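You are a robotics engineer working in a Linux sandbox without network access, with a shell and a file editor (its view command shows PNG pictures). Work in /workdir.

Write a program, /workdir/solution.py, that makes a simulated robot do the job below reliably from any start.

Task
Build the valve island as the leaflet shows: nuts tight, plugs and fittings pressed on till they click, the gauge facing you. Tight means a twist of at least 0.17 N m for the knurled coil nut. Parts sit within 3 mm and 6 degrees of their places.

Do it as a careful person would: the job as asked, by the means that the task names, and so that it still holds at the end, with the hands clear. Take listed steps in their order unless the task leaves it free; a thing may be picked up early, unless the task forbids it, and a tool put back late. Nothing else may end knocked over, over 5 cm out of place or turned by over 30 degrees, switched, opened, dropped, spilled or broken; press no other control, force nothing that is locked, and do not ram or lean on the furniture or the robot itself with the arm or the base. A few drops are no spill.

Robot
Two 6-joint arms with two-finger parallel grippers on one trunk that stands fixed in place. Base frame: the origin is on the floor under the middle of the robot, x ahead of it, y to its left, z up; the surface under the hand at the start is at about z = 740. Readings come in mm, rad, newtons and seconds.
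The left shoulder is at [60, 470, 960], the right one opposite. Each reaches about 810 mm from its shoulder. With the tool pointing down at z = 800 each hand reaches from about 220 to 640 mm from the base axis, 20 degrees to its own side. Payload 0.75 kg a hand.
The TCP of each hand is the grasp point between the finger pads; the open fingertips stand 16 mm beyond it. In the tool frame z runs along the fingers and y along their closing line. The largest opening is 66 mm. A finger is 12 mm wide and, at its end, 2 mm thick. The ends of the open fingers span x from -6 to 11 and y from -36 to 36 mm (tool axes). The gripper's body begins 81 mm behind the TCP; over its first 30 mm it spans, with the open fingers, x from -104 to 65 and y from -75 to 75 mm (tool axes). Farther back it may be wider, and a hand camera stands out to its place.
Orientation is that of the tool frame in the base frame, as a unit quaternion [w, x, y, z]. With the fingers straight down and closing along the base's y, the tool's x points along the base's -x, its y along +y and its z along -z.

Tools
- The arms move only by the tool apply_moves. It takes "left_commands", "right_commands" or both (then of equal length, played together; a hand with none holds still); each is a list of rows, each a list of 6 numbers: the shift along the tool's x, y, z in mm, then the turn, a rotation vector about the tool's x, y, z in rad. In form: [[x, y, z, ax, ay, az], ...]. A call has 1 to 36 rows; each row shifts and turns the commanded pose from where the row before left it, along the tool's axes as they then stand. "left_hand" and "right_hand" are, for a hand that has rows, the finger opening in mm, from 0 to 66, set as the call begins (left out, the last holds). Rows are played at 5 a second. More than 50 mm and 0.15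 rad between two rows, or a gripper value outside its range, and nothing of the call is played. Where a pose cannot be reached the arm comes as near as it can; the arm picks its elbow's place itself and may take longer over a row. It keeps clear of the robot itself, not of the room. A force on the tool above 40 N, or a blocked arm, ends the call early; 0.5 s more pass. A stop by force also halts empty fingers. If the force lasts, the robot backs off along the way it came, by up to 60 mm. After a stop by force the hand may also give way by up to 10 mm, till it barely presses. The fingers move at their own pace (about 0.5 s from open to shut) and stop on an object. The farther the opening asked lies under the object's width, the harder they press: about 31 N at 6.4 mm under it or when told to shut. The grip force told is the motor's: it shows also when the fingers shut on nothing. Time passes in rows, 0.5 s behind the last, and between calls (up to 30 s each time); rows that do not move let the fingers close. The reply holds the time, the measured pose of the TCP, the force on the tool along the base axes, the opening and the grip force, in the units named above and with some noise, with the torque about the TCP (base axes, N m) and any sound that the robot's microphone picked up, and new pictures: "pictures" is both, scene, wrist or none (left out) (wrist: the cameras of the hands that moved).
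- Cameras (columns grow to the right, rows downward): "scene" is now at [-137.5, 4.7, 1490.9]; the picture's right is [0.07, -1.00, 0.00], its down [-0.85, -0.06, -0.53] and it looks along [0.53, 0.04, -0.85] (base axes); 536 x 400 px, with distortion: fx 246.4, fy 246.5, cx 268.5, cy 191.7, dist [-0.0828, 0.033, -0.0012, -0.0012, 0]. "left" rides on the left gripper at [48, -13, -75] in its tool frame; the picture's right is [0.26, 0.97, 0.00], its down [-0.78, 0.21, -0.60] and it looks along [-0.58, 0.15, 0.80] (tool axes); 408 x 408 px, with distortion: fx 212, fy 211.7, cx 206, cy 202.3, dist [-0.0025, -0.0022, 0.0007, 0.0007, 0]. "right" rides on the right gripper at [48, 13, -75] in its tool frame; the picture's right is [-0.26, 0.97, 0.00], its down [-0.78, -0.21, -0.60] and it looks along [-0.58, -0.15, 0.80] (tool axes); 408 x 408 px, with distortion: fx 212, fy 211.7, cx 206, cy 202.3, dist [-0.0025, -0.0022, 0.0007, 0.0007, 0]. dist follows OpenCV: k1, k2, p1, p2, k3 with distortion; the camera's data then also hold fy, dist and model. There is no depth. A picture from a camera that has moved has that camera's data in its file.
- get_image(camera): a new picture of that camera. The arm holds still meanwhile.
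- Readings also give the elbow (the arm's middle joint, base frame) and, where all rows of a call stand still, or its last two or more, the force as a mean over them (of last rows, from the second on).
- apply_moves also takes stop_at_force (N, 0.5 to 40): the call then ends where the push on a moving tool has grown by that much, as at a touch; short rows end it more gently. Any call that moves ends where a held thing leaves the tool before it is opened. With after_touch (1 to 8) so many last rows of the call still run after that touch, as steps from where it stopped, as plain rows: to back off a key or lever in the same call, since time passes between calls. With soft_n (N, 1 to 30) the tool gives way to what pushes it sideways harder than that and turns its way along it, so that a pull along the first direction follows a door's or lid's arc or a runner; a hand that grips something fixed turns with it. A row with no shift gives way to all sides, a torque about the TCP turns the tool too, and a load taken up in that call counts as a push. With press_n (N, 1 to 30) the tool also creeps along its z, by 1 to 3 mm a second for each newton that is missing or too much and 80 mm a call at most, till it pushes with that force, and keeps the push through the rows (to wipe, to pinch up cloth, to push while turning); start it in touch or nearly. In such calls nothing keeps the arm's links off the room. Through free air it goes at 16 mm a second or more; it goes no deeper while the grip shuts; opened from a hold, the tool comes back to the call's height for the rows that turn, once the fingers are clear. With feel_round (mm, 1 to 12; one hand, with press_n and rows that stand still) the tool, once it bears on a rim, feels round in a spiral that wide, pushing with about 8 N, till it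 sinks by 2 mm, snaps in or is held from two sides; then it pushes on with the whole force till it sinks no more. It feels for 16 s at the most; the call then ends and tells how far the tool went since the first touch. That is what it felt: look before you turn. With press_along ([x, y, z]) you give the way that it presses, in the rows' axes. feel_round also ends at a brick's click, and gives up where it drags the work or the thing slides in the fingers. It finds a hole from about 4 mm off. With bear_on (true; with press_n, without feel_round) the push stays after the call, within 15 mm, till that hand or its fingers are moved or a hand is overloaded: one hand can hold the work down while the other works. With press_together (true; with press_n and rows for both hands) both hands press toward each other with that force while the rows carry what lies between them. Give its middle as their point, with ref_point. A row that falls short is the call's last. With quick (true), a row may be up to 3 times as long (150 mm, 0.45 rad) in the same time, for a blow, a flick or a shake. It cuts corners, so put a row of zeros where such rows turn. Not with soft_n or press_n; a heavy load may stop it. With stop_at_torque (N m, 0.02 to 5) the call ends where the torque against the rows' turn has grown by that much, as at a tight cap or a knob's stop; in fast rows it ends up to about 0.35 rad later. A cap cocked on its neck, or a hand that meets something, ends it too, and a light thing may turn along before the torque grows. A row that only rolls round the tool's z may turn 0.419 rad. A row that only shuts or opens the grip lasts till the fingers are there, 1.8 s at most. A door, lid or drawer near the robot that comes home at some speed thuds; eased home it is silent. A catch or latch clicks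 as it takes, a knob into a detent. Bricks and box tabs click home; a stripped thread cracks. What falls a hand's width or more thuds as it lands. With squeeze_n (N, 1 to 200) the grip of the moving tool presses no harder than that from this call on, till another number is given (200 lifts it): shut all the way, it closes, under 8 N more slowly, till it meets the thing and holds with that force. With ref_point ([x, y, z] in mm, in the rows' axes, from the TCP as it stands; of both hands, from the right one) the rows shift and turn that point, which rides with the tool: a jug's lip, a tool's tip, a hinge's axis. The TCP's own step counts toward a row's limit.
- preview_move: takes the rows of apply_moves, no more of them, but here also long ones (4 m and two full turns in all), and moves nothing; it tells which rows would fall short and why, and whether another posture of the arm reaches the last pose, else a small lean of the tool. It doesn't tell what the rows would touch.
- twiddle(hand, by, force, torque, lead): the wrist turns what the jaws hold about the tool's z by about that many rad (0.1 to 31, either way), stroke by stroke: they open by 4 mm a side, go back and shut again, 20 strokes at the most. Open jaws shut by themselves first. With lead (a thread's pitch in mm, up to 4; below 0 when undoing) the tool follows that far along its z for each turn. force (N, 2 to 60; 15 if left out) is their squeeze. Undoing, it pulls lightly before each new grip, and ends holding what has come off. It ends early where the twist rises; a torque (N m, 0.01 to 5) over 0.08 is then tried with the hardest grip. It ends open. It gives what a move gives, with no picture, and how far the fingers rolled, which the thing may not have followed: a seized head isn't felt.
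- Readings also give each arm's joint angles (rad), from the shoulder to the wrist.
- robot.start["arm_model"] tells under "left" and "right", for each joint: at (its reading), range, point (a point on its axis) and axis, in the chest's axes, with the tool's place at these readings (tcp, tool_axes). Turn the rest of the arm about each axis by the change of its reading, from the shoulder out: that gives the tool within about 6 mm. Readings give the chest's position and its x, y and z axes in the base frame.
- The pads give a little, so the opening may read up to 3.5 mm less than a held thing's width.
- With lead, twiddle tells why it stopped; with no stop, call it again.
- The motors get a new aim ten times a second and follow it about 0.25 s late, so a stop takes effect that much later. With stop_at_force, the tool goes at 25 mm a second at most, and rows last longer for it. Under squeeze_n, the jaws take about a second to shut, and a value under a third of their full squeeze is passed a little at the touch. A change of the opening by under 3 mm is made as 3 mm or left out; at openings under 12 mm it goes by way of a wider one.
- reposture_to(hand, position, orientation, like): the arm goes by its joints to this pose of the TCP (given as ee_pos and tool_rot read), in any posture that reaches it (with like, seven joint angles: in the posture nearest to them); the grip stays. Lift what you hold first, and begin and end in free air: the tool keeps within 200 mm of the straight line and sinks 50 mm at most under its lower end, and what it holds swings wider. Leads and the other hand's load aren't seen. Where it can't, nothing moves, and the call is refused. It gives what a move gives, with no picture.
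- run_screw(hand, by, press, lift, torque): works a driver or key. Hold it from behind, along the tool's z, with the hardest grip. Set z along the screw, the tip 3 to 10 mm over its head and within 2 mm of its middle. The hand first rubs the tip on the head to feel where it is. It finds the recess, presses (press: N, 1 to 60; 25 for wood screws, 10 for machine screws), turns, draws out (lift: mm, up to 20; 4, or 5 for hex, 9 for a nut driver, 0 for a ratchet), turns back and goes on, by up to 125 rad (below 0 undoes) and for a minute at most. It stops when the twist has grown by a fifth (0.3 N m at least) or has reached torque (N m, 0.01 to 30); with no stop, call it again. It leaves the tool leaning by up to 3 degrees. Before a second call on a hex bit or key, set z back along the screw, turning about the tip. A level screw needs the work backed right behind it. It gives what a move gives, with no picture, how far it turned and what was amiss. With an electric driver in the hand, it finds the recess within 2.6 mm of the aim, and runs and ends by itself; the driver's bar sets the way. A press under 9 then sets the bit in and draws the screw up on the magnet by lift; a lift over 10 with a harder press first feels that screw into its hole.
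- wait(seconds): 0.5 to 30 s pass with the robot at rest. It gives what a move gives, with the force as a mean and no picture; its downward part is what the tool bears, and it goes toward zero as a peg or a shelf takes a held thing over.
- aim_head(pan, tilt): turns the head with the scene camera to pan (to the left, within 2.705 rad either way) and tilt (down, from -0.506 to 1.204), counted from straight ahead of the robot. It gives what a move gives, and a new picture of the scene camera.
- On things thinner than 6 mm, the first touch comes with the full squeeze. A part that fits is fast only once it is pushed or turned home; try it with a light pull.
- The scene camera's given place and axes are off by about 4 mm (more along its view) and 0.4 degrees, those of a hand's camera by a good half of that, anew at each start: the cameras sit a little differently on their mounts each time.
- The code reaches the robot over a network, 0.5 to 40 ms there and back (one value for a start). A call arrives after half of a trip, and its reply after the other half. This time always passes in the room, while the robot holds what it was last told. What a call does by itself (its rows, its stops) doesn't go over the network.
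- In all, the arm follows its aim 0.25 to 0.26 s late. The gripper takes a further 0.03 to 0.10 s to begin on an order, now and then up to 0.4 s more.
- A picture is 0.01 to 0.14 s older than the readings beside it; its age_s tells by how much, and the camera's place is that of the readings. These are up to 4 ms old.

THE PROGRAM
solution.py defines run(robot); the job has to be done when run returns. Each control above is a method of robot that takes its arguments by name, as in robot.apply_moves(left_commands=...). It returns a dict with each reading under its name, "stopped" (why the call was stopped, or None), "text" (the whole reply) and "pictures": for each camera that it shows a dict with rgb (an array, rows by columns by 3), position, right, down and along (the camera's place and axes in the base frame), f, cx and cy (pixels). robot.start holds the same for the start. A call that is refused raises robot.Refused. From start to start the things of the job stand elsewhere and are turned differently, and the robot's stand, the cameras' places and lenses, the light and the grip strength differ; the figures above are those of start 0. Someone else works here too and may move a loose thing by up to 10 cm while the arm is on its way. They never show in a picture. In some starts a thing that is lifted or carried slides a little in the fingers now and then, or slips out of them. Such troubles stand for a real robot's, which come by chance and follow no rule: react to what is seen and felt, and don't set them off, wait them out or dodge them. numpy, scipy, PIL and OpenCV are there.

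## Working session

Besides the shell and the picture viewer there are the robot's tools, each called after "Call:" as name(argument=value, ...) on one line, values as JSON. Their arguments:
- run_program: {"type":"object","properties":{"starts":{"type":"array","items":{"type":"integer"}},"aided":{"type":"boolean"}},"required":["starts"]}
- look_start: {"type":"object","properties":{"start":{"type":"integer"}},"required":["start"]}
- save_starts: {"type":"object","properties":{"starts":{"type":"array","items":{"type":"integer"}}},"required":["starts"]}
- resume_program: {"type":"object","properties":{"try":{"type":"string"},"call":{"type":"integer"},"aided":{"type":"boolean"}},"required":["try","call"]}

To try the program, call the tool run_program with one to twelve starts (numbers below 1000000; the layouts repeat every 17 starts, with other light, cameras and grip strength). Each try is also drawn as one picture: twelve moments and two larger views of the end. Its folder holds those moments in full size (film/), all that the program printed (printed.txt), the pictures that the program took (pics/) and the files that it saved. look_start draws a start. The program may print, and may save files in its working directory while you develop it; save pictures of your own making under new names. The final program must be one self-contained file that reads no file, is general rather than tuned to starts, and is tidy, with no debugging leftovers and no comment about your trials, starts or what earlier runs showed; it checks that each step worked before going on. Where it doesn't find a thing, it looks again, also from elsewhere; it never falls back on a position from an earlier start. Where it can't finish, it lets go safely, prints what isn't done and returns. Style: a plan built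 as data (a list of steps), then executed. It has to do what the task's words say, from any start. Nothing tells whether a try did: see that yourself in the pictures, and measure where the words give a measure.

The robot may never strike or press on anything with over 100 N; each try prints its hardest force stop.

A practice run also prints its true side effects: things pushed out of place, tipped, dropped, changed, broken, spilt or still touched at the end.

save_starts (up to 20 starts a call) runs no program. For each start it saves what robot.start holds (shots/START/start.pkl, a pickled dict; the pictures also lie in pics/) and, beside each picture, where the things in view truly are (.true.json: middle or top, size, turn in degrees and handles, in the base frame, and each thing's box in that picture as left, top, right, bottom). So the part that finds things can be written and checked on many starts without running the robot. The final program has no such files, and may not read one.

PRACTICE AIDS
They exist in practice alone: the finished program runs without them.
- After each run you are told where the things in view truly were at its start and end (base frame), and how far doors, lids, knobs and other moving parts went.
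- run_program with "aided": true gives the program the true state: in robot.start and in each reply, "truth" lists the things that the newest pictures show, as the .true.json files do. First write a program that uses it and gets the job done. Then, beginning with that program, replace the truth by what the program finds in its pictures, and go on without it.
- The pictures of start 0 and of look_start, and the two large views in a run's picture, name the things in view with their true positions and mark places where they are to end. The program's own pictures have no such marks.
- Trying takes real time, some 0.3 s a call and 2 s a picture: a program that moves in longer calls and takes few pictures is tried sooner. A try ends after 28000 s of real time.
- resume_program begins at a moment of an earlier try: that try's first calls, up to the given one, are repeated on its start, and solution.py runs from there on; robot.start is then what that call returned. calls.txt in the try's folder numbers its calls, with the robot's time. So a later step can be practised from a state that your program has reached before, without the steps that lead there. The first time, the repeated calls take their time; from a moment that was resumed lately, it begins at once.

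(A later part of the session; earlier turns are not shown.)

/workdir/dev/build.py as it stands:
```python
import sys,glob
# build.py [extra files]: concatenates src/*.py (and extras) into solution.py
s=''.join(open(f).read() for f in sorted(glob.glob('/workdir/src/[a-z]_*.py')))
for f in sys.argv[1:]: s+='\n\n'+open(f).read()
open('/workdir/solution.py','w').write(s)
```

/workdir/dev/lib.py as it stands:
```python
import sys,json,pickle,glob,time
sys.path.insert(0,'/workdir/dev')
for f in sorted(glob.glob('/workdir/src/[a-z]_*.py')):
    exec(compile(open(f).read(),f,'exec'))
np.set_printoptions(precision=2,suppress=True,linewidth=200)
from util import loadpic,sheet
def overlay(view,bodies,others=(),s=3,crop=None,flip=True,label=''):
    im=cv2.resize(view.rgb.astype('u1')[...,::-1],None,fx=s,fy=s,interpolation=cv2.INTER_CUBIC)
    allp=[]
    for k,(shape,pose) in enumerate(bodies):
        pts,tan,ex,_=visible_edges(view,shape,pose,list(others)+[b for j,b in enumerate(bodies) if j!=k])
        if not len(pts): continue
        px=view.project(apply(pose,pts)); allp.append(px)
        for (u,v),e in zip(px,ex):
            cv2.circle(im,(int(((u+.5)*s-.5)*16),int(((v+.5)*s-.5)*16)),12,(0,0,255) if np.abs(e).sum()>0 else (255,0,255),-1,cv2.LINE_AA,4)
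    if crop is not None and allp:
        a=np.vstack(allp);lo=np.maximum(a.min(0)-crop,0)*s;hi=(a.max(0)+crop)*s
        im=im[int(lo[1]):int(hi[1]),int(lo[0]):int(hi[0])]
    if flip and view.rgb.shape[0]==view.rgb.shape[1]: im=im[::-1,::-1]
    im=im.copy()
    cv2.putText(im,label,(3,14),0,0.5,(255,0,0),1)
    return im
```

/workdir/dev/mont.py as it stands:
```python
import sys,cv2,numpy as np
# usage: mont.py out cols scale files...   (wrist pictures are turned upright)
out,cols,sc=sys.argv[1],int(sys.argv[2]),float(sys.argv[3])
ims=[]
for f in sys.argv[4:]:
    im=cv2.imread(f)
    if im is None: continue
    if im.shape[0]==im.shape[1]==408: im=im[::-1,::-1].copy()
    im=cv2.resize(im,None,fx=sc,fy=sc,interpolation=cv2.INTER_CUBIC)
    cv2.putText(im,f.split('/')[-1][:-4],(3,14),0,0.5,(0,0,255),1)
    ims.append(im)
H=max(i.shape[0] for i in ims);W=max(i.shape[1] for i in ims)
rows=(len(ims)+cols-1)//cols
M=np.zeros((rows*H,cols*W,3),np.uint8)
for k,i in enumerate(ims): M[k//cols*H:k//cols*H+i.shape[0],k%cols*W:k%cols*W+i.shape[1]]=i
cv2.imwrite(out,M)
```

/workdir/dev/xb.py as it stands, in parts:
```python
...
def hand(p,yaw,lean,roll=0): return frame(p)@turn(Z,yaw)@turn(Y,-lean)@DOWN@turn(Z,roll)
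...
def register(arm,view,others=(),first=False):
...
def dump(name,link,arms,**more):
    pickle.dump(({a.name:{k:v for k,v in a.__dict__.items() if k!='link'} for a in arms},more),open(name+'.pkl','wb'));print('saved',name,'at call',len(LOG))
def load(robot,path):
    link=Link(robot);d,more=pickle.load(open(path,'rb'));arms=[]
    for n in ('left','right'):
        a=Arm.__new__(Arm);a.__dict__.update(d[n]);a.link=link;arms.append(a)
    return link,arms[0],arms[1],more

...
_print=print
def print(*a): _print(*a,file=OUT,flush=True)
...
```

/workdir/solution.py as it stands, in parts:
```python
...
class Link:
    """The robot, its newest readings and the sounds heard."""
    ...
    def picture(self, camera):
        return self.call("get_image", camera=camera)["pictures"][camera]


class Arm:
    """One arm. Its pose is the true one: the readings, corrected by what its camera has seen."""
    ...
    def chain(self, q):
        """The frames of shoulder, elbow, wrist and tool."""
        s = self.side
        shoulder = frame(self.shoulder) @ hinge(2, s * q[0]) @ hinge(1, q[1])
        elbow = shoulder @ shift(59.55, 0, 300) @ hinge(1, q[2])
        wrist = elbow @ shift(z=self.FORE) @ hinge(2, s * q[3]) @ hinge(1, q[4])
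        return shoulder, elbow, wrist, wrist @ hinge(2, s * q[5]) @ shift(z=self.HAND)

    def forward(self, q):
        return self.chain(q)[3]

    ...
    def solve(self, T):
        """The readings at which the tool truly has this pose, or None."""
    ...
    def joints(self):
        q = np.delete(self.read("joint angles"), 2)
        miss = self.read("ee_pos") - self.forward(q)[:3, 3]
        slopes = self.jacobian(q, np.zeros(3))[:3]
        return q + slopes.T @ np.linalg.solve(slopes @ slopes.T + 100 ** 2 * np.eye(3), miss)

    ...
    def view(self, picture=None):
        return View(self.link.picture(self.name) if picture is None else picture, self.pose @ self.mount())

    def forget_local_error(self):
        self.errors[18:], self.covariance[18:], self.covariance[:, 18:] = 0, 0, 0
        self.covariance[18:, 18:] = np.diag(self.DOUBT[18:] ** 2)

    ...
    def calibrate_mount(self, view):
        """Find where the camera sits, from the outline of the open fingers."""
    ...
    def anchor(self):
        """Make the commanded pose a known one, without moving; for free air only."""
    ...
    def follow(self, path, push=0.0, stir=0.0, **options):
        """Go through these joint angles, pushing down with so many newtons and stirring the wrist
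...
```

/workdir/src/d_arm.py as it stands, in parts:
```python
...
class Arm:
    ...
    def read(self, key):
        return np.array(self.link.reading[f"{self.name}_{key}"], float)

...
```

```bash
cd /workdir && cat runs/020_start0/out.txt | cut -c1-330
```

```text
  turned 0.15 74.52152107137287 [-0.06 -0.08 -0.22] [-9.1 -5.2 -0.4] tq -0.273207287273211 ['stopped in row 5 (right hand): the torque grew by the amount asked; the commanded pose is now the measured one']
  turned 0.2 74.16309332638542 [-0.04  0.03 -0.14] [-10.6  -6.2  -0.9] tq -0.19110869140767273 ['stopped in row 5 (right hand): the torque grew by the amount asked; the commanded pose is now the measured one']
  turned 0.25 74.25482462897136 [-0.12 -0.01 -0.18] [-10.3  -5.9   0.1] tq -0.24002665657353214 ['stopped in row 5 (right hand): the torque grew by the amount asked; the commanded pose is now the measured one']
  turned 0.3 8.363726427449928 [0.07 0.07 0.23] [ -8.4 -10.1   2.3] tq 0.2824567738061178 []
  look 0.9 147 [ 468.11 -202.05  738.85] -34.276856137744346 0.1791726209636921
  miss [ 0.09  0.77  0.14  0.03 -0.03  0.11]
  miss [-0.09  0.34  0.09  0.13 -0.16  0.17]
shut 25 [ 458.14 -194.81  761.13] F [-3.9 -4.9  4.7] M [0.09 0.11 0.01] w 20.9 30.8 None []
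  in hand 0.8 114 [ 0.16 -0.1   0.14  0.19  0.39  0.75] [0.22 0.16 0.41 0.88 0.65 0.74]
up 27 [ 457.83 -194.67  879.26] F [-0.1 -0.3 -4.6] M [ 0.08 -0.08  0.02] w 20.9 31.2 None []
  in hand 0.88 128 [ 0.08 -0.1  -0.05  0.25  0.26  0.24] [0.22 0.14 0.4  0.75 0.67 0.63]
  in hand 0.76 109 [-0.15  0.26  0.17 -1.59 -0.1   0.64] [0.3  0.14 0.48 0.82 0.65 0.52]
  reg 0.91 316 [-0.04 -0.07 -0.08  0.06 -0.08 -0.01] [0.33 0.22 0.46 0.12 0.16 0.11]
  in hand 0.73 96 [ 0.16  0.13 -0.48 -0.22 -0.25 -0.87] [0.25 0.19 0.51 1.02 0.65 0.81]
  reg 0.87 349 [-0.3  -0.01  0.19  0.13  0.02  0.03] [0.15 0.15 0.26 0.1  0.16 0.08]
saved p at call 32
   low 32 [-0.34 -0.26 20.12 -0.77  0.45  0.24] trim [0. 0.] stuck 0 F [0.6 1.4 2.6] 20.9 []
   low 33 [-0.07 -0.12 13.32  0.02 -0.09  0.18] trim [0.14 0.1 ] stuck 0 F [0.6 2.1 3.1] 20.9 []
   low 34 [-0.39 -0.44  9.31  0.1  -0.12  0.13] trim [0.16 0.15] stuck 0 F [0.4 1.3 2.7] 20.9 []
   low 35 [ 0.24  0.62  6.12 -0.05 -0.02  0.1 ] trim [0.32 0.33] stuck 0 F [ -7.2 -10.5   1.5] 20.9 []
   low 36 [ 1.04  1.16  6.73  0.21 -0.52 -0.19] trim [0.22 0.08] stuck 0 F [-10.  -10.4   7. ] 20.9 []
   low 37 [-0.37 -0.08  1.62 -0.15  0.11  0.25] trim [-0.19 -0.38] stuck 1 F [ 8.1 11.5 -3.6] 20.9 []
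   low 38 [ 0.25  0.24  1.59 -0.17 -0.43 -0.09] trim [-0.19 -0.38] stuck 0 F [-1.  -1.9 -0.3] 20.9 []
   low 39 [ 0.23  0.16  1.64 -0.02 -0.46  0.37] trim [-0.19 -0.38] stuck 1 F [ -7.9 -10.4   6.9] 20.9 []
   low 40 [ 0.04  0.12  1.66 -0.18 -0.41  0.1 ] trim [-0.19 -0.38] stuck 2 F [ 8.5 10.9 -1.2] 20.9 []
   low 41 [ 0.22  0.16  1.51 -0.04 -0.23  0.12] trim [-0.19 -0.38] stuck 3 F [-1.6 -1.5  1.8] 20.9 []
   low 42 [ 0.48  0.02  1.37 -0.14 -0.41  0.05] trim [-0.19 -0.38] stuck 4 F [-3.1 -1.7 11.7] 20.9 []
   low 43 [ 0.05 -0.09  1.5  -0.12 -0.34  0.28] trim [-0.19 -0.38] stuck 5 F [7.1 9.1 7.6] 20.9 []
   low 44 [-0.05 -0.57  0.24 -0.61 -0.53  0.39] trim [-0.19 -0.38] stuck 6 F [2.8 3.9 8.8] 20.9 ['heard: snap']
   low 45 [-0.09 -0.21  0.07 -0.23 -0.1   0.1 ] trim [-0.19 -0.38] stuck 0 F [-10.8 -13.    5.6] 20.9 []
   low 46 [-0.29 -0.23 -0.14  0.14  0.35 -0.04] trim [-0.19 -0.38] stuck 1 F [ 4.8  6.8 -1.6] 20.9 []
   low 47 [ 0.35 -0.41 -0.47 -0.33 -0.34  0.08] trim [-0.19 -0.38] stuck 2 F [ 9.3 12.5 -0.6] 20.9 []
   low 48 [ 0.63 -0.21 -0.69 -0.05 -0.42  0.33] trim [-0.19 -0.38] stuck 3 F [-6.4 -9.5  8.2] 20.9 []
   low 49 [ 0.62 -0.26 -0.85 -0.19 -0.11  0.1 ] trim [-0.19 -0.38] stuck 4 F [-0.2 -1.5 11.5] 20.9 []
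   low 50 [ 0.55 -0.47 -0.77 -0.2  -0.48  0.32] trim [-0.19 -0.38] stuck 5 F [6.6 6.5 4.7] 20.9 []
   low 51 [ 0.95 -0.19 -1.   -0.55 -0.52  0.23] trim [-0.19 -0.38] stuck 6 F [-7.8 -8.1 17. ] 20.9 []
True
  in hand 0.79 101 [ 0.71  0.04 -1.26 -0.08 -0.33 -0.12] [0.21 0.21 0.39 1.21 0.61 0.84]
open 54 [544.28   1.07 811.5 ] F [-2.4 -2.9 -2.1] M [ 0.08  0.07 -0.13] w 35.9 0.1 None []
  look 0.84 135 [558.05   1.87 805.64] 1.4429922752437807 0.04988407345626815
  look 0.91 169 [ 682.39 -294.26  746.84] 21.391766506170228 0.40409066736151134
  miss [-1.32 -2.06 -1.59 -0.25  0.22 -0.12]
  miss [ 1.    0.39  0.28 -0.09  0.21 -0.19]
shut 65 [ 681.28 -293.99  802.51] F [-5.2 -1.9  2.2] M [-0.06  0.15 -0.04] w 38.4 31.0 None []
  in hand 0.8 140 [-0.75 -0.09 -0.29 -0.26  0.22 -0.43] [0.15 0.12 0.27 0.62 0.33 0.55]
up 67 [ 680.99 -294.05  910.45] F [ 1.4  0.6 -3.6] M [ 0.   -0.08 -0.08] w 38.4 30.8 None []
  in hand 0.69 125 [ 0.27  0.01 -0.03  0.24 -4.64 -0.27] [0.15 0.11 0.3  0.46 0.43 0.65]
  in hand 0.7 128 [ 0.08 -0.02  0.07  0.28 -0.31  0.12] [0.15 0.11 0.33 0.46 0.39 0.7 ]
  reg 0.95 310 [-0.19 -0.64  0.04  0.12 -0.09 -0.26] [0.26 0.17 0.21 0.12 0.15 0.08]
  in hand 0.63 116 [ 0.09  0.01 -0.25 -0.03 -0.31 -0.38] [0.15 0.12 0.33 0.63 0.4  0.69]
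  reg 0.9 324 [-0.15  0.13 -0.05 -0.11 -0.15  0.01] [0.2  0.11 0.17 0.09 0.14 0.07]
saved gauge at call 72
   low 72 [-1.94  1.25 21.31 -0.36  0.02  0.65] trim [0. 0.] stuck 0 F [2.6 1.5 1.7] 38.4 []
   low 73 [-0.67 -1.18 14.08 -0.24  0.19  0.17] trim [ 0.77 -0.5 ] stuck 0 F [-10.6  -7.3   1.1] 38.4 []
   low 74 [ 1.01 -0.37  9.62 -0.24  0.16 -0.11] trim [ 1.04 -0.03] stuck 0 F [12.1  7.7 -3.1] 38.4 []
   low 75 [ 1.68 -0.53  6.28  0.02  0.02 -0.14] trim [0.64 0.12] stuck 0 F [-8.7 -5.5 -0.8] 38.4 []
   low 76 [ 1.61 -0.45  2.38  0.04 -0.12 -0.18] trim [0.64 0.12] stuck 0 F [-1.6 -1.8  1.6] 38.4 []
   low 77 [ 1.54 -0.18  2.2  -0.11 -0.18  0.03] trim [0.64 0.12] stuck 0 F [10.3  7.5  0.4] 38.4 []
   low 78 [ 1.41 -0.37  1.83 -0.4  -0.15 -0.09] trim [0.64 0.12] stuck 1 F [-11.5  -6.9   4.8] 38.6 []
   low 79 [ 1.4  -0.04  1.31 -0.28 -0.16  0.11] trim [0.64 0.12] stuck 2 F [-9.7 -7.2  7.4] 38.6 []
   low 80 [ 1.19 -0.24  1.32 -0.37 -0.15  0.04] trim [0.64 0.12] stuck 3 F [8.2 6.4 4.3] 38.6 []
   low 81 [ 1.59 -0.03  1.02 -0.29 -0.24  0.08] trim [0.64 0.12] stuck 4 F [-8.1 -4.3 12.9] 38.6 []
   low 82 [-0.33 -0.36 -0.33 -0.39  0.14 -0.09] trim [0.64 0.12] stuck 5 F [-11.1  -6.9  16.5] 38.4 ['heard: snap']
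   low 83 [-0.53 -0.14 -0.55 -0.12  0.32  0.13] trim [0.64 0.12] stuck 0 F [ 8.5  4.1 -1.1] 38.4 []
   low 84 [ 0.3  -0.77 -1.97 -0.93  0.09  0.06] trim [0.64 0.12] stuck 1 F [-5.2 -2.8  4.1] 38.4 []
   low 85 [ 0.39 -0.16 -2.33 -0.28  0.2   0.25] trim [0.64 0.12] stuck 0 F [-12.5  -9.2   2.3] 38.4 []
True
  in hand 0.79 140 [-0.67 -0.06 -2.08 -2.2   0.4   1.51] [0.16 0.12 0.27 0.57 0.35 0.53]
open 88 [ 603.85 -157.56  821.11] F [-7.7 -4.8  1.4] M [ 0.    0.06 -0.08] w 54.3 0.1 None []
  look 0.86 129 [ 602.84 -157.86  768.13] -0.46235558795023823 0.1519425338280393
  look 1.0 82 [ 657.   -229.02  747.17] 21.894423367919376 0.0649543343087452
  miss [-2.16 -1.24 -4.2  -0.17  0.71 -0.2 ]
  miss [ 1.05  0.91  1.64  0.31  0.26 -0.16]
shut 99 [ 658.21 -235.82  788.94] F [-8.7 -3.4  2.7] M [ 0.    0.12 -0.03] w 27.4 30.9 None []
  in hand 0.8 70 [-0.54  0.13 -0.37 -0.49 -0.73 -0.68] [0.41 0.23 0.86 1.54 2.1  1.61]
up 101 [ 659.22 -236.41  899.12] F [ 0.7  0.3 -3.9] M [ 0.03 -0.05  0.02] w 27.4 30.9 None []
  in hand 0.82 69 [ 0.36  0.21 -0.52  0.15 -3.7  -0.69] [0.39 0.21 0.83 1.42 1.47 1.79]
  in hand 0.76 65 [ 0.05  0.03 -0.04 -0.   -0.39 -0.47] [0.41 0.22 0.87 1.39 1.39 1.97]
  reg 0.94 648 [-0.61 -0.23  0.03  0.06 -0.14 -0.09] [0.22 0.12 0.2  0.09 0.14 0.07]
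  in hand 0.92 77 [ 0.15  0.17  0.04  0.45 -1.01 -0.89] [0.41 0.25 0.9  1.47 1.42 1.82]
  reg 0.89 531 [-0.02 -0.22 -0.01  0.08 -0.15 -0.05] [0.16 0.09 0.19 0.1  0.14 0.07]
saved elbow at call 106
   low 106 [ 0.75 -1.   24.92 -0.95 -0.92  0.77] trim [0. 0.] stuck 0 F [ 1.4 -0.2  3. ] 27.4 []
   low 107 [-0.98  0.47 19.91  0.1   0.09  0.29] trim [-0.3  0.4] stuck 0 F [-7.9 -6.1  1.5] 27.4 []
   low 108 [ 0.93 -0.26 14.65  0.11 -0.11  0.07] trim [0.09 0.21] stuck 0 F [-5.5 -4.9  1.3] 27.4 []
   low 109 [ 0.33  0.03 10.51  0.08 -0.17 -0.06] trim [-0.28  0.32] stuck 0 F [-6.4 -4.   1.2] 27.4 []
   low 110 [ 1.65 -0.25  5.87  0.26 -0.13 -0.32] trim [-0.41  0.31] stuck 0 F [-4.3 -2.5  1.7] 27.4 []
   low 111 [ 0.94  0.3   2.91 -0.05 -0.19  0.2 ] trim [-0.41  0.31] stuck 0 F [ 7.3  5.4 -0.8] 27.4 []
   low 112 [ 1.07  0.56  2.61  0.07 -0.1   0.19] trim [-0.41  0.31] stuck 0 F [-10.3  -6.1   4.2] 27.4 []
   low 113 [ 0.61  0.44  2.53  0.15 -0.12 -0.11] trim [-0.41  0.31] stuck 1 F [-7.8 -5.8  5.6] 27.4 []
   low 114 [ 0.33  0.36  2.39 -0.04  0.07  0.21] trim [-0.41  0.31] stuck 2 F [6.6 5.5 1.3] 27.4 []
   low 115 [ 0.55  0.44  1.71 -0.08 -0.4   0.25] trim [-0.41  0.31] stuck 3 F [-4.8 -2.4  8.4] 27.4 []
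   low 116 [ 0.51  0.22  1.34  0.26 -0.17  0.01] trim [-0.41  0.31] stuck 4 F [-6.6 -4.6 12.7] 27.4 []
   low 117 [ 0.36  0.27  1.85  0.15 -0.26  0.1 ] trim [-0.41  0.31] stuck 5 F [6.1 4.2 7.5] 27.4 []
   low 118 [-0.56  0.26  0.24 -0.29 -0.07  0.45] trim [-0.41  0.31] stuck 6 F [0.2 0.7 9.4] 27.6 ['heard: snap']
   low 119 [-0.4   0.55  0.29 -0.06 -0.18  0.31] trim [-0.41  0.31] stuck 0 F [-11.   -6.3   4.8] 27.6 []
   low 120 [-0.58  0.5   0.27 -0.12  0.28  0.21] trim [-0.41  0.31] stuck 1 F [5.1 4.4 0.9] 27.6 []
   low 121 [-0.03  0.34 -0.03 -0.14 -0.45  0.48] trim [-0.41  0.31] stuck 2 F [6.6 6.8 1.7] 27.6 []
   low 122 [-0.15  0.69 -0.52 -0.16 -0.3   0.45] trim [-0.41  0.31] stuck 3 F [-6.7 -4.   9.1] 27.6 []
   low 123 [-0.27  0.77 -0.89  0.03 -0.13  0.36] trim [-0.41  0.31] stuck 4 F [7.4 4.5 5.5] 27.6 []
   low 124 [ 0.03  0.03 -1.52 -0.26 -0.25  0.43] trim [-0.41  0.31] stuck 5 F [9.6 7.7 4.3] 27.4 []
   low 125 [ 0.3   0.35 -2.34 -0.23 -0.22  0.4 ] trim [-0.41  0.31] stuck 6 F [-5.8 -2.2 15.7] 27.4 []
True
  in hand 0.76 65 [-0.16  0.03 -2.28 -0.79  8.5  -2.08] [0.4  0.23 0.9  1.79 1.7  2.05]
open 128 [ 549.13 -167.95  793.17] F [-1.2  0.1 -3. ] M [-0.06 -0.01 -0.06] w 42.4 0.1 None []
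  look 1.0 63 [ 550.89 -157.28  768.52] -0.513305042801509 0.1145634403488797
saved s5 at call 132
```

```bash
cd /workdir && cat > tmp/t.py <<'E'
exec(open('/workdir/dev/lib.py').read())
for s in range(17):
    st=pickle.load(open(f'shots/{s}/start.pkl','rb'))
    tr=json.load(open(f'shots/{s}/pics/000_scene.true.json'))
    if s==0: print(type(tr), tr if not isinstance(tr,list) else tr[:2]);print([k for k in st])
    print(s,st['chest position'],st['left_ee_pos'],st['right_ee_pos'],st['head pan, tilt'],np.round(st['pictures']['scene']['position']),st['arm_model']['left'][0] if isinstance(st['arm_model']['left'],list) else str(st['arm_model']['left'])[:110])
E
python tmp/t.py; python dev/mont.py tmp/a.png 4 0.8 shots/{1,2,3,4,5,6,7,8,9,10,11,12}/pics/000_left.png
```

```text
<class 'dict'> {'time_s': 0.0, 'things': [{'name': 'blue valve', 'centre': [379.0, 102.0, 753.0], 'size': [28.0, 64.0, 26.0], 'yaw': -88.0, 'tilt': 0, 'foot_top_z': [740.0, 766.0], 'box': [247, 168, 256, 187]}, {'name': 'solenoid coil', 'centre': [624.0, 258.0, 755.0], 'size': [28.0, 61.0, 30.0], 'yaw': -58.0, 'tilt': 0, 'foot_top_z': [740.0, 770.0], 'box': [215, 120, 227, 136]}, {'name': 'green valve', 'centre': [394.0, 237.0, 753.0], 'size': [28.0, 64.0, 26.0], 'yaw': -106.0, 'tilt': 0, 'foot_top_z': [740.0, 766.0], 'box': [208, 163, 224, 182]}, {'name': 'solenoid coil', 'centre': [471.0, 71.0, 755.0], 'size': [28.0, 61.0, 30.0], 'yaw': -78.0, 'tilt': 0, 'foot_top_z': [740.0, 770.0], 'box': [258, 149, 267, 167]}, {'name': 'red valve', 'centre': [377.0, 147.0, 753.0], 'size': [28.0, 64.0, 26.0], 'yaw': -90.0, 'tilt': 0, 'foot_top_z': [740.0, 766.0], 'box': [234, 168, 244, 187]}, {'name': 'solenoid coil', 'centre': [585.0, 139.0, 755.0], 'size': [28.0, 61.0, 30.0], 'yaw': -113.0, 'tilt': 0, 'foot_top_z':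 [740.0, 770.0], 'box': [242, 130, 254, 145]}, {'name': 'knurled coil nut', 'centre': [397.0, -220.0, 748.0], 'size': [24.0, 23.0, 16.0], 'yaw': 121.0, 'tilt': 0, 'foot_top_z': [740.0, 756.0], 'box': [336, 176, 343, 183]}, {'name': 'coil plug', 'centre': [464.0, -199.0, 754.0], 'size': [22.0, 32.0, 28.0], 'yaw': -125.0, 'tilt': 0, 'foot_top_z': [740.0, 768.0], 'box': [328, 158, 337, 168]}, {'name': 'knurled coil nut', 'centre': [477.0, -314.0, 748.0], 'size': [24.0, 23.0, 16.0], 'yaw': 72.0, 'tilt': 0, 'foot_top_z': [740.0, 756.0], 'box': [357, 160, 365, 167]}, {'name': 'coil plug', 'centre': [527.0, -311.0, 754.0], 'size': [22.0, 32.0, 28.0], 'yaw': -113.0, 'tilt': 0, 'foot_top_z': [740.0, 768.0], 'box': [356, 147, 364, 157]}, {'name': 'knurled coil nut', 'centre': [445.0, -249.0, 748.0], 'size': [24.0, 23.0, 16.0], 'yaw': 88.0, 'tilt': 0, 'foot_top_z': [740.0, 756.0], 'box': [342, 166, 350, 173]}, {'name': 'coil plug', 'centre': [499.0, -247.0, 754.0], 'size': [22.0, 32.0, 28.0], 'yaw': -75.0, 'tilt': 0, 'foot_top_z': [740.0, 768.0], 'box': [340, 152, 348, 161]}, {'name': 'bronze silencer', 'centre': [605.0, -250.0, 770.0], 'size': [16.0, 16.0, 46.0], 'yaw': -68.0, 'tilt': 0, 'foot_top_z': [747.0, 793.0], 'box': [341, 129, 346, 138]}, {'name': 'bronze silencer', 'centre': [631.0, -315.0, 770.0], 'size': [16.0, 16.0, 46.0], 'yaw': -68.0, 'tilt': 0, 'foot_top_z': [747.0, 793.0], 'box': [355, 126, 361, 134]}, {'name': 'stem elbow', 'centre': [660.0, -235.0, 765.0], 'size': [28.0, 15.0, 36.0], 'yaw': -68.0, 'tilt': 0, 'foot_top_z': [747.0, 783.0], 'box': [334, 121, 342, 129]}, {'name': 'pressure gauge', 'centre': [683.0, -294.0, 778.0], 'size': [40.0, 20.0, 62.0], 'yaw': -68.0, 'tilt': 0, 'foot_top_z': [747.0, 809.0], 'box': [347, 113, 358, 125]}]}
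['stopped', 'text', 't', 'left_ee_pos', 'left_tool_rot', 'left_ft_force', 'left_moment', 'left_gripper_width', 'left_gripper_force', 'left_joint angles', 'left_elbow', 'right_ee_pos', 'right_tool_rot', 'right_ft_force', 'right_moment', 'right_gripper_width', 'right_gripper_force', 'right_joint angles', 'right_elbow', 'chest position', 'chest axes', 'head pan, tilt', 'pictures', 'arm_model']
0 [-0.1, 0.0, 960.1] [342.9, 84.9, 989.4] [411.1, -357.5, 1059.0] [0.066, 1.011] [-138.    5. 1491.] {'at': [0.93672, 0.44523, 0.0, 1.17897, 0.00122, 1.5406, 0.93305], 'range': [[-3.05433, 3.05433], [-1.81514, 1
1 [0.0, 0.1, 960.0] [343.0, 82.8, 1013.5] [372.2, -309.7, 1097.5] [0.082, 0.791] [-125.    7. 1508.] {'at': [0.93951, 0.45099, 0.0, 1.08961, 0.00157, 1.6249, 0.93445], 'range': [[-3.05433, 3.05433], [-1.81514, 1
2 [-0.1, -0.1, 959.8] [347.5, 62.6, 989.2] [365.7, -328.6, 1089.1] [-0.134, 0.883] [-130.  -10. 1500.] {'at': [0.95644, 0.53163, 0.0, 1.03777, 0.00035, 1.5961, 0.95033], 'range': [[-3.05433, 3.05433], [-1.81514, 1
3 [0.2, 0.1, 959.9] [341.6, 88.0, 989.4] [323.4, -265.3, 1102.2] [-0.017, 0.929] [-132.   -2. 1497.] {'at': [0.93602, 0.43319, 0.0, 1.19834, -0.00017, 1.53414, 0.93061], 'range': [[-3.05433, 3.05433], [-1.81514,
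4 [-0.1, -0.2, 960.0] [341.5, 89.5, 989.4] [398.5, -334.7, 1035.2] [-0.236, 0.997] [-138.  -16. 1492.] {'at': [0.93323, 0.42726, 0.0, 1.20759, 0.00175, 1.53013, 0.92921], 'range': [[-3.05433, 3.05433], [-1.81514, 
5 [0.2, 0.1, 959.9] [341.9, 87.6, 989.3] [375.7, -303.3, 1062.6] [-0.003, 0.822] [-127.   -0. 1505.] {'at': [0.93532, 0.43406, 0.0, 1.19712, 0.00087, 1.53432, 0.93096], 'range': [[-3.05433, 3.05433], [-1.81514, 
6 [-0.0, 0.1, 960.0] [287.9, 25.7, 1065.7] [441.0, -327.2, 1027.3] [-0.155, 0.981] [-136.  -11. 1493.] {'at': [1.09642, 0.5969, 0.0, 0.66619, 0.00157, 1.90101, 1.09048], 'range': [[-3.05433, 3.05433], [-1.81514, 1
7 [0.2, 0.1, 960.1] [285.4, 46.8, 1057.8] [392.6, -315.1, 1069.6] [0.243, 0.719] [-124.   20. 1514.] {'at': [1.08106, 0.47264, 0.0, 0.90565, 0.00105, 1.78669, 1.07722], 'range': [[-3.05433, 3.05433], [-1.81514, 
8 [0.0, -0.1, 960.1] [344.4, 76.3, 1010.8] [424.4, -346.7, 1052.8] [-0.218, 0.773] [-126.  -18. 1509.] {'at': [0.94544, 0.4756, 0.0, 1.05889, 0.0, 1.63049, 0.94126], 'range': [[-3.05433, 3.05433], [-1.81514, 1.221
9 [-0.1, 0.0, 960.0] [348.1, 57.0, 988.7] [355.0, -220.4, 1039.3] [0.031, 0.845] [-128.    2. 1503.] {'at': [0.96185, 0.55414, 0.0, 1.00095, 0.00035, 1.61059, 0.95592], 'range': [[-3.05433, 3.05433], [-1.81514, 
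10 [-0.2, 0.0, 960.0] [280.1, 71.7, 1064.5] [337.6, -246.1, 1103.3] [0.134, 0.822] [-127.   11. 1505.] {'at': [1.065, 0.36704, 0.0, 1.05174, 0.00175, 1.74585, 1.06081], 'range': [[-3.05433, 3.05433], [-1.81514, 1.
11 [-0.1, -0.0, 960.0] [342.6, 83.9, 988.8] [407.3, -267.2, 1032.7] [0.061, 0.813] [-126.    5. 1506.] {'at': [0.93934, 0.44907, 0.0, 1.17443, 0.0007, 1.54339, 0.9334], 'range': [[-3.05433, 3.05433], [-1.81514, 1.
12 [-0.0, -0.0, 959.9] [287.6, 34.7, 1069.7] [389.6, -317.0, 1060.2] [-0.199, 0.696] [-123.  -17. 1516.] {'at': [1.08943, 0.55554, 0.0, 0.72449, 0.0, 1.88618, 1.08437], 'range': [[-3.05433, 3.05433], [-1.81514, 1.22
13 [-0.1, -0.1, 959.9] [281.1, 67.9, 1043.4] [320.5, -268.6, 1086.0] [-0.091, 0.773] [-125.   -7. 1509.] {'at': [1.06727, 0.37036, 0.0, 1.11701, 0.00209, 1.67517, 1.06203], 'range': [[-3.05433, 3.05433], [-1.81514, 
14 [0.0, 0.0, 960.0] [346.8, 63.7, 1010.6] [285.6, -208.7, 1111.4] [0.218, 0.862] [-130.   17. 1502.] {'at': [0.95539, 0.53023, 0.0, 0.96848, 0.00314, 1.66661, 0.94928], 'range': [[-3.05433, 3.05433], [-1.81514, 
15 [0.2, -0.1, 960.0] [349.6, 47.9, 1018.1] [438.8, -333.1, 1038.7] [-0.152, 0.782] [-126.  -12. 1508.] {'at': [0.96936, 0.60755, 0.0, 0.81088, 0.00157, 1.74707, 0.96517], 'range': [[-3.05433, 3.05433], [-1.81514, 
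16 [-0.0, 0.1, 960.1] [345.9, 71.5, 1030.0] [406.9, -292.3, 1024.3] [-0.023, 0.962] [-134.   -2. 1494.] {'at': [0.94789, 0.50702, 0.0, 0.9423, 0.00122, 1.71705, 0.94318], 'range': [[-3.05433, 3.05433], [-1.81514, 1
```

View /workdir/tmp/a.png

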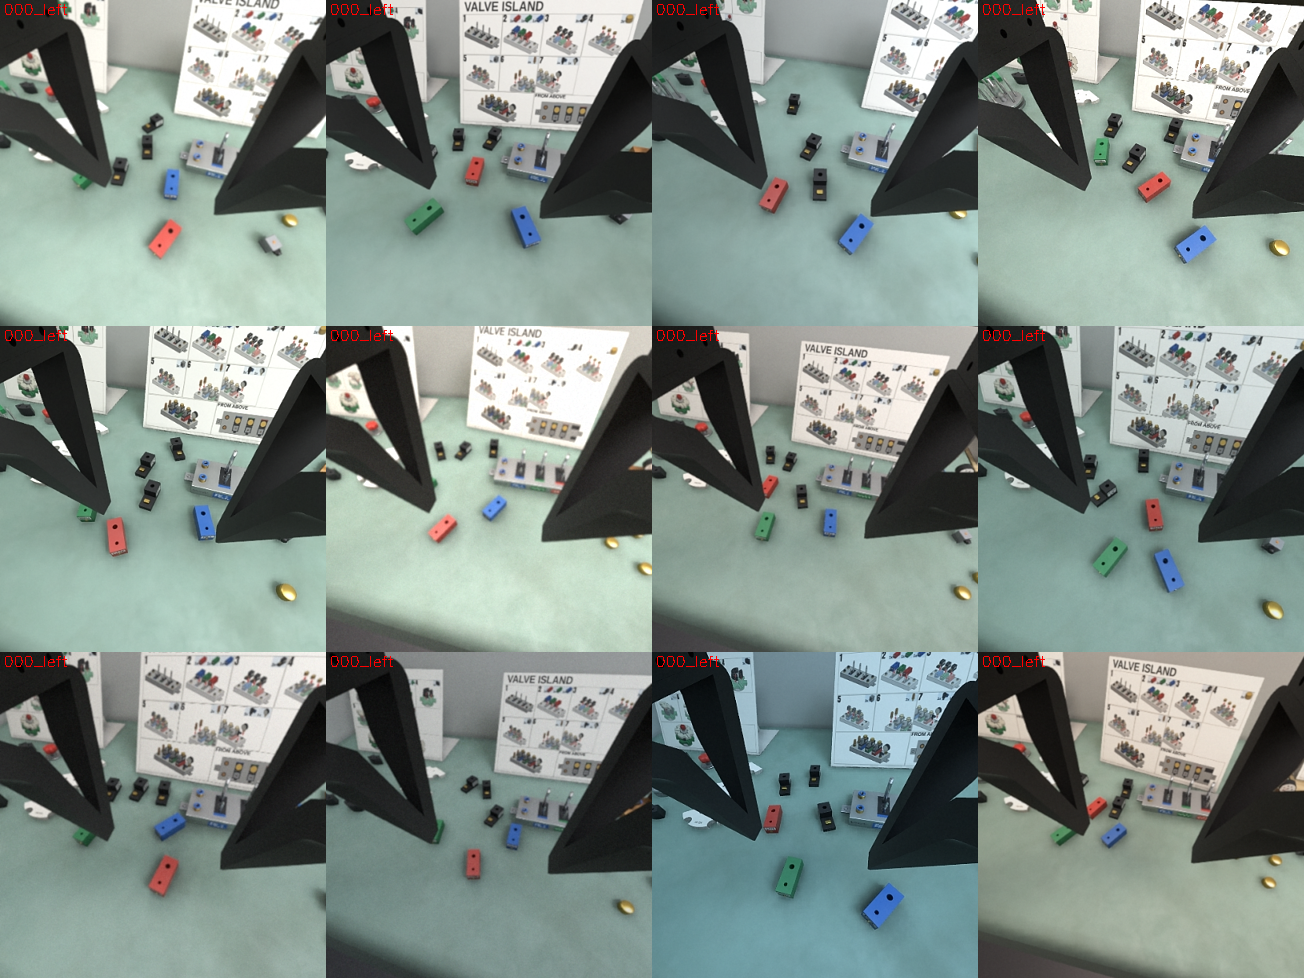

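```bash
cd /workdir && cat > dev/x9.py <<'E'
LOOKS=[((470,30,900),-25,15,0),((500,0,850),-20,40,0),((490,40,880),0,42,180),((500,200,920),0,40,180),((330,130,920),0,37,180)]
PARK=np.array([.35,0,1.8,0,1.0,0])
def qgo(arm,q1):
    q0=arm.joints;n=int(np.abs(q1-q0).max()/.11)+4
    arm.forget_local_error()
    return arm.follow([q0+(q1-q0)*(1-np.cos(np.pi*k/n))/2 for k in range(1,n+1)])
def lookpose(arm,p,yaw,lean,roll):
    if arm.side>0: return hand((p[0],-p[1]-90,p[2]),-yaw,lean,roll)
    return hand(p,yaw,lean,roll)
def run(robot):
    link=Link(robot);L,R=Arm(link,'left'),Arm(link,'right');data={}
    try:
        for a in (L,R): print(a.calibrate_mount(a.view(robot.start['pictures'][a.name])),a.errors[12:18]);a.anchor();qgo(a,PARK)
        data['scene']=link.picture('scene')
        for a in (L,R):
            data[a.name]=[]
            for k,l in enumerate(LOOKS):
                qgo(a,a.solve(lookpose(a,*l)));p=link.picture(a.name);data[a.name].append((p,link.reading))
                if k<2: register(a,a.view(p),first=True)
            qgo(a,np.r_[PARK[:5],a.joints[5]])
    except Exception as e:
        import traceback;print(traceback.format_exc())
    finally: pickle.dump((robot.start,data),open('survey.pkl','wb'))
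E
python dev/build.py dev/xb.py dev/x9.py && python - <<'E'
import os;os.chdir('/workdir/tmp')
exec(open('/workdir/solution.py').read())
st=pickle.load(open('/workdir/shots/0/start.pkl','rb'))
class Rb: start=st
link=Link(Rb);L,R=Arm(link,'left'),Arm(link,'right')
for a in (L,R):
    _print(a.forward(PARK)[:3,3],a.chain(PARK)[1][:3,3])
    for l in LOOKS: _print(a.solve(lookpose(a,*l)))
E
```

```text
[ 453.24  326.46 1003.63] [ 115.94  449.58 1260.  ]
[ 0.86  0.79  0.89 -0.11  1.22  0.45]
[ 0.93  0.81  1.18 -0.63  0.64  0.99]
[ 0.97  0.73  1.23 -0.79  0.88 -1.75]
[ 0.71  0.33  1.77 -0.79  0.63 -1.87]
[ 1.16  0.2   1.94 -0.79  0.88 -1.5 ]
[ 453.24 -326.46 1003.63] [ 115.94 -449.58 1260.  ]
[ 0.73  0.54  1.35 -0.09  1.    0.34]
[ 0.81  0.6   1.58 -0.76  0.43  1.08]
[ 0.85  0.51  1.63 -0.92  0.69 -1.64]
[ 0.52  0.18  1.99 -0.8   0.46 -1.98]
[ 1.03 -0.02  2.24 -0.86  0.75 -1.52]
```

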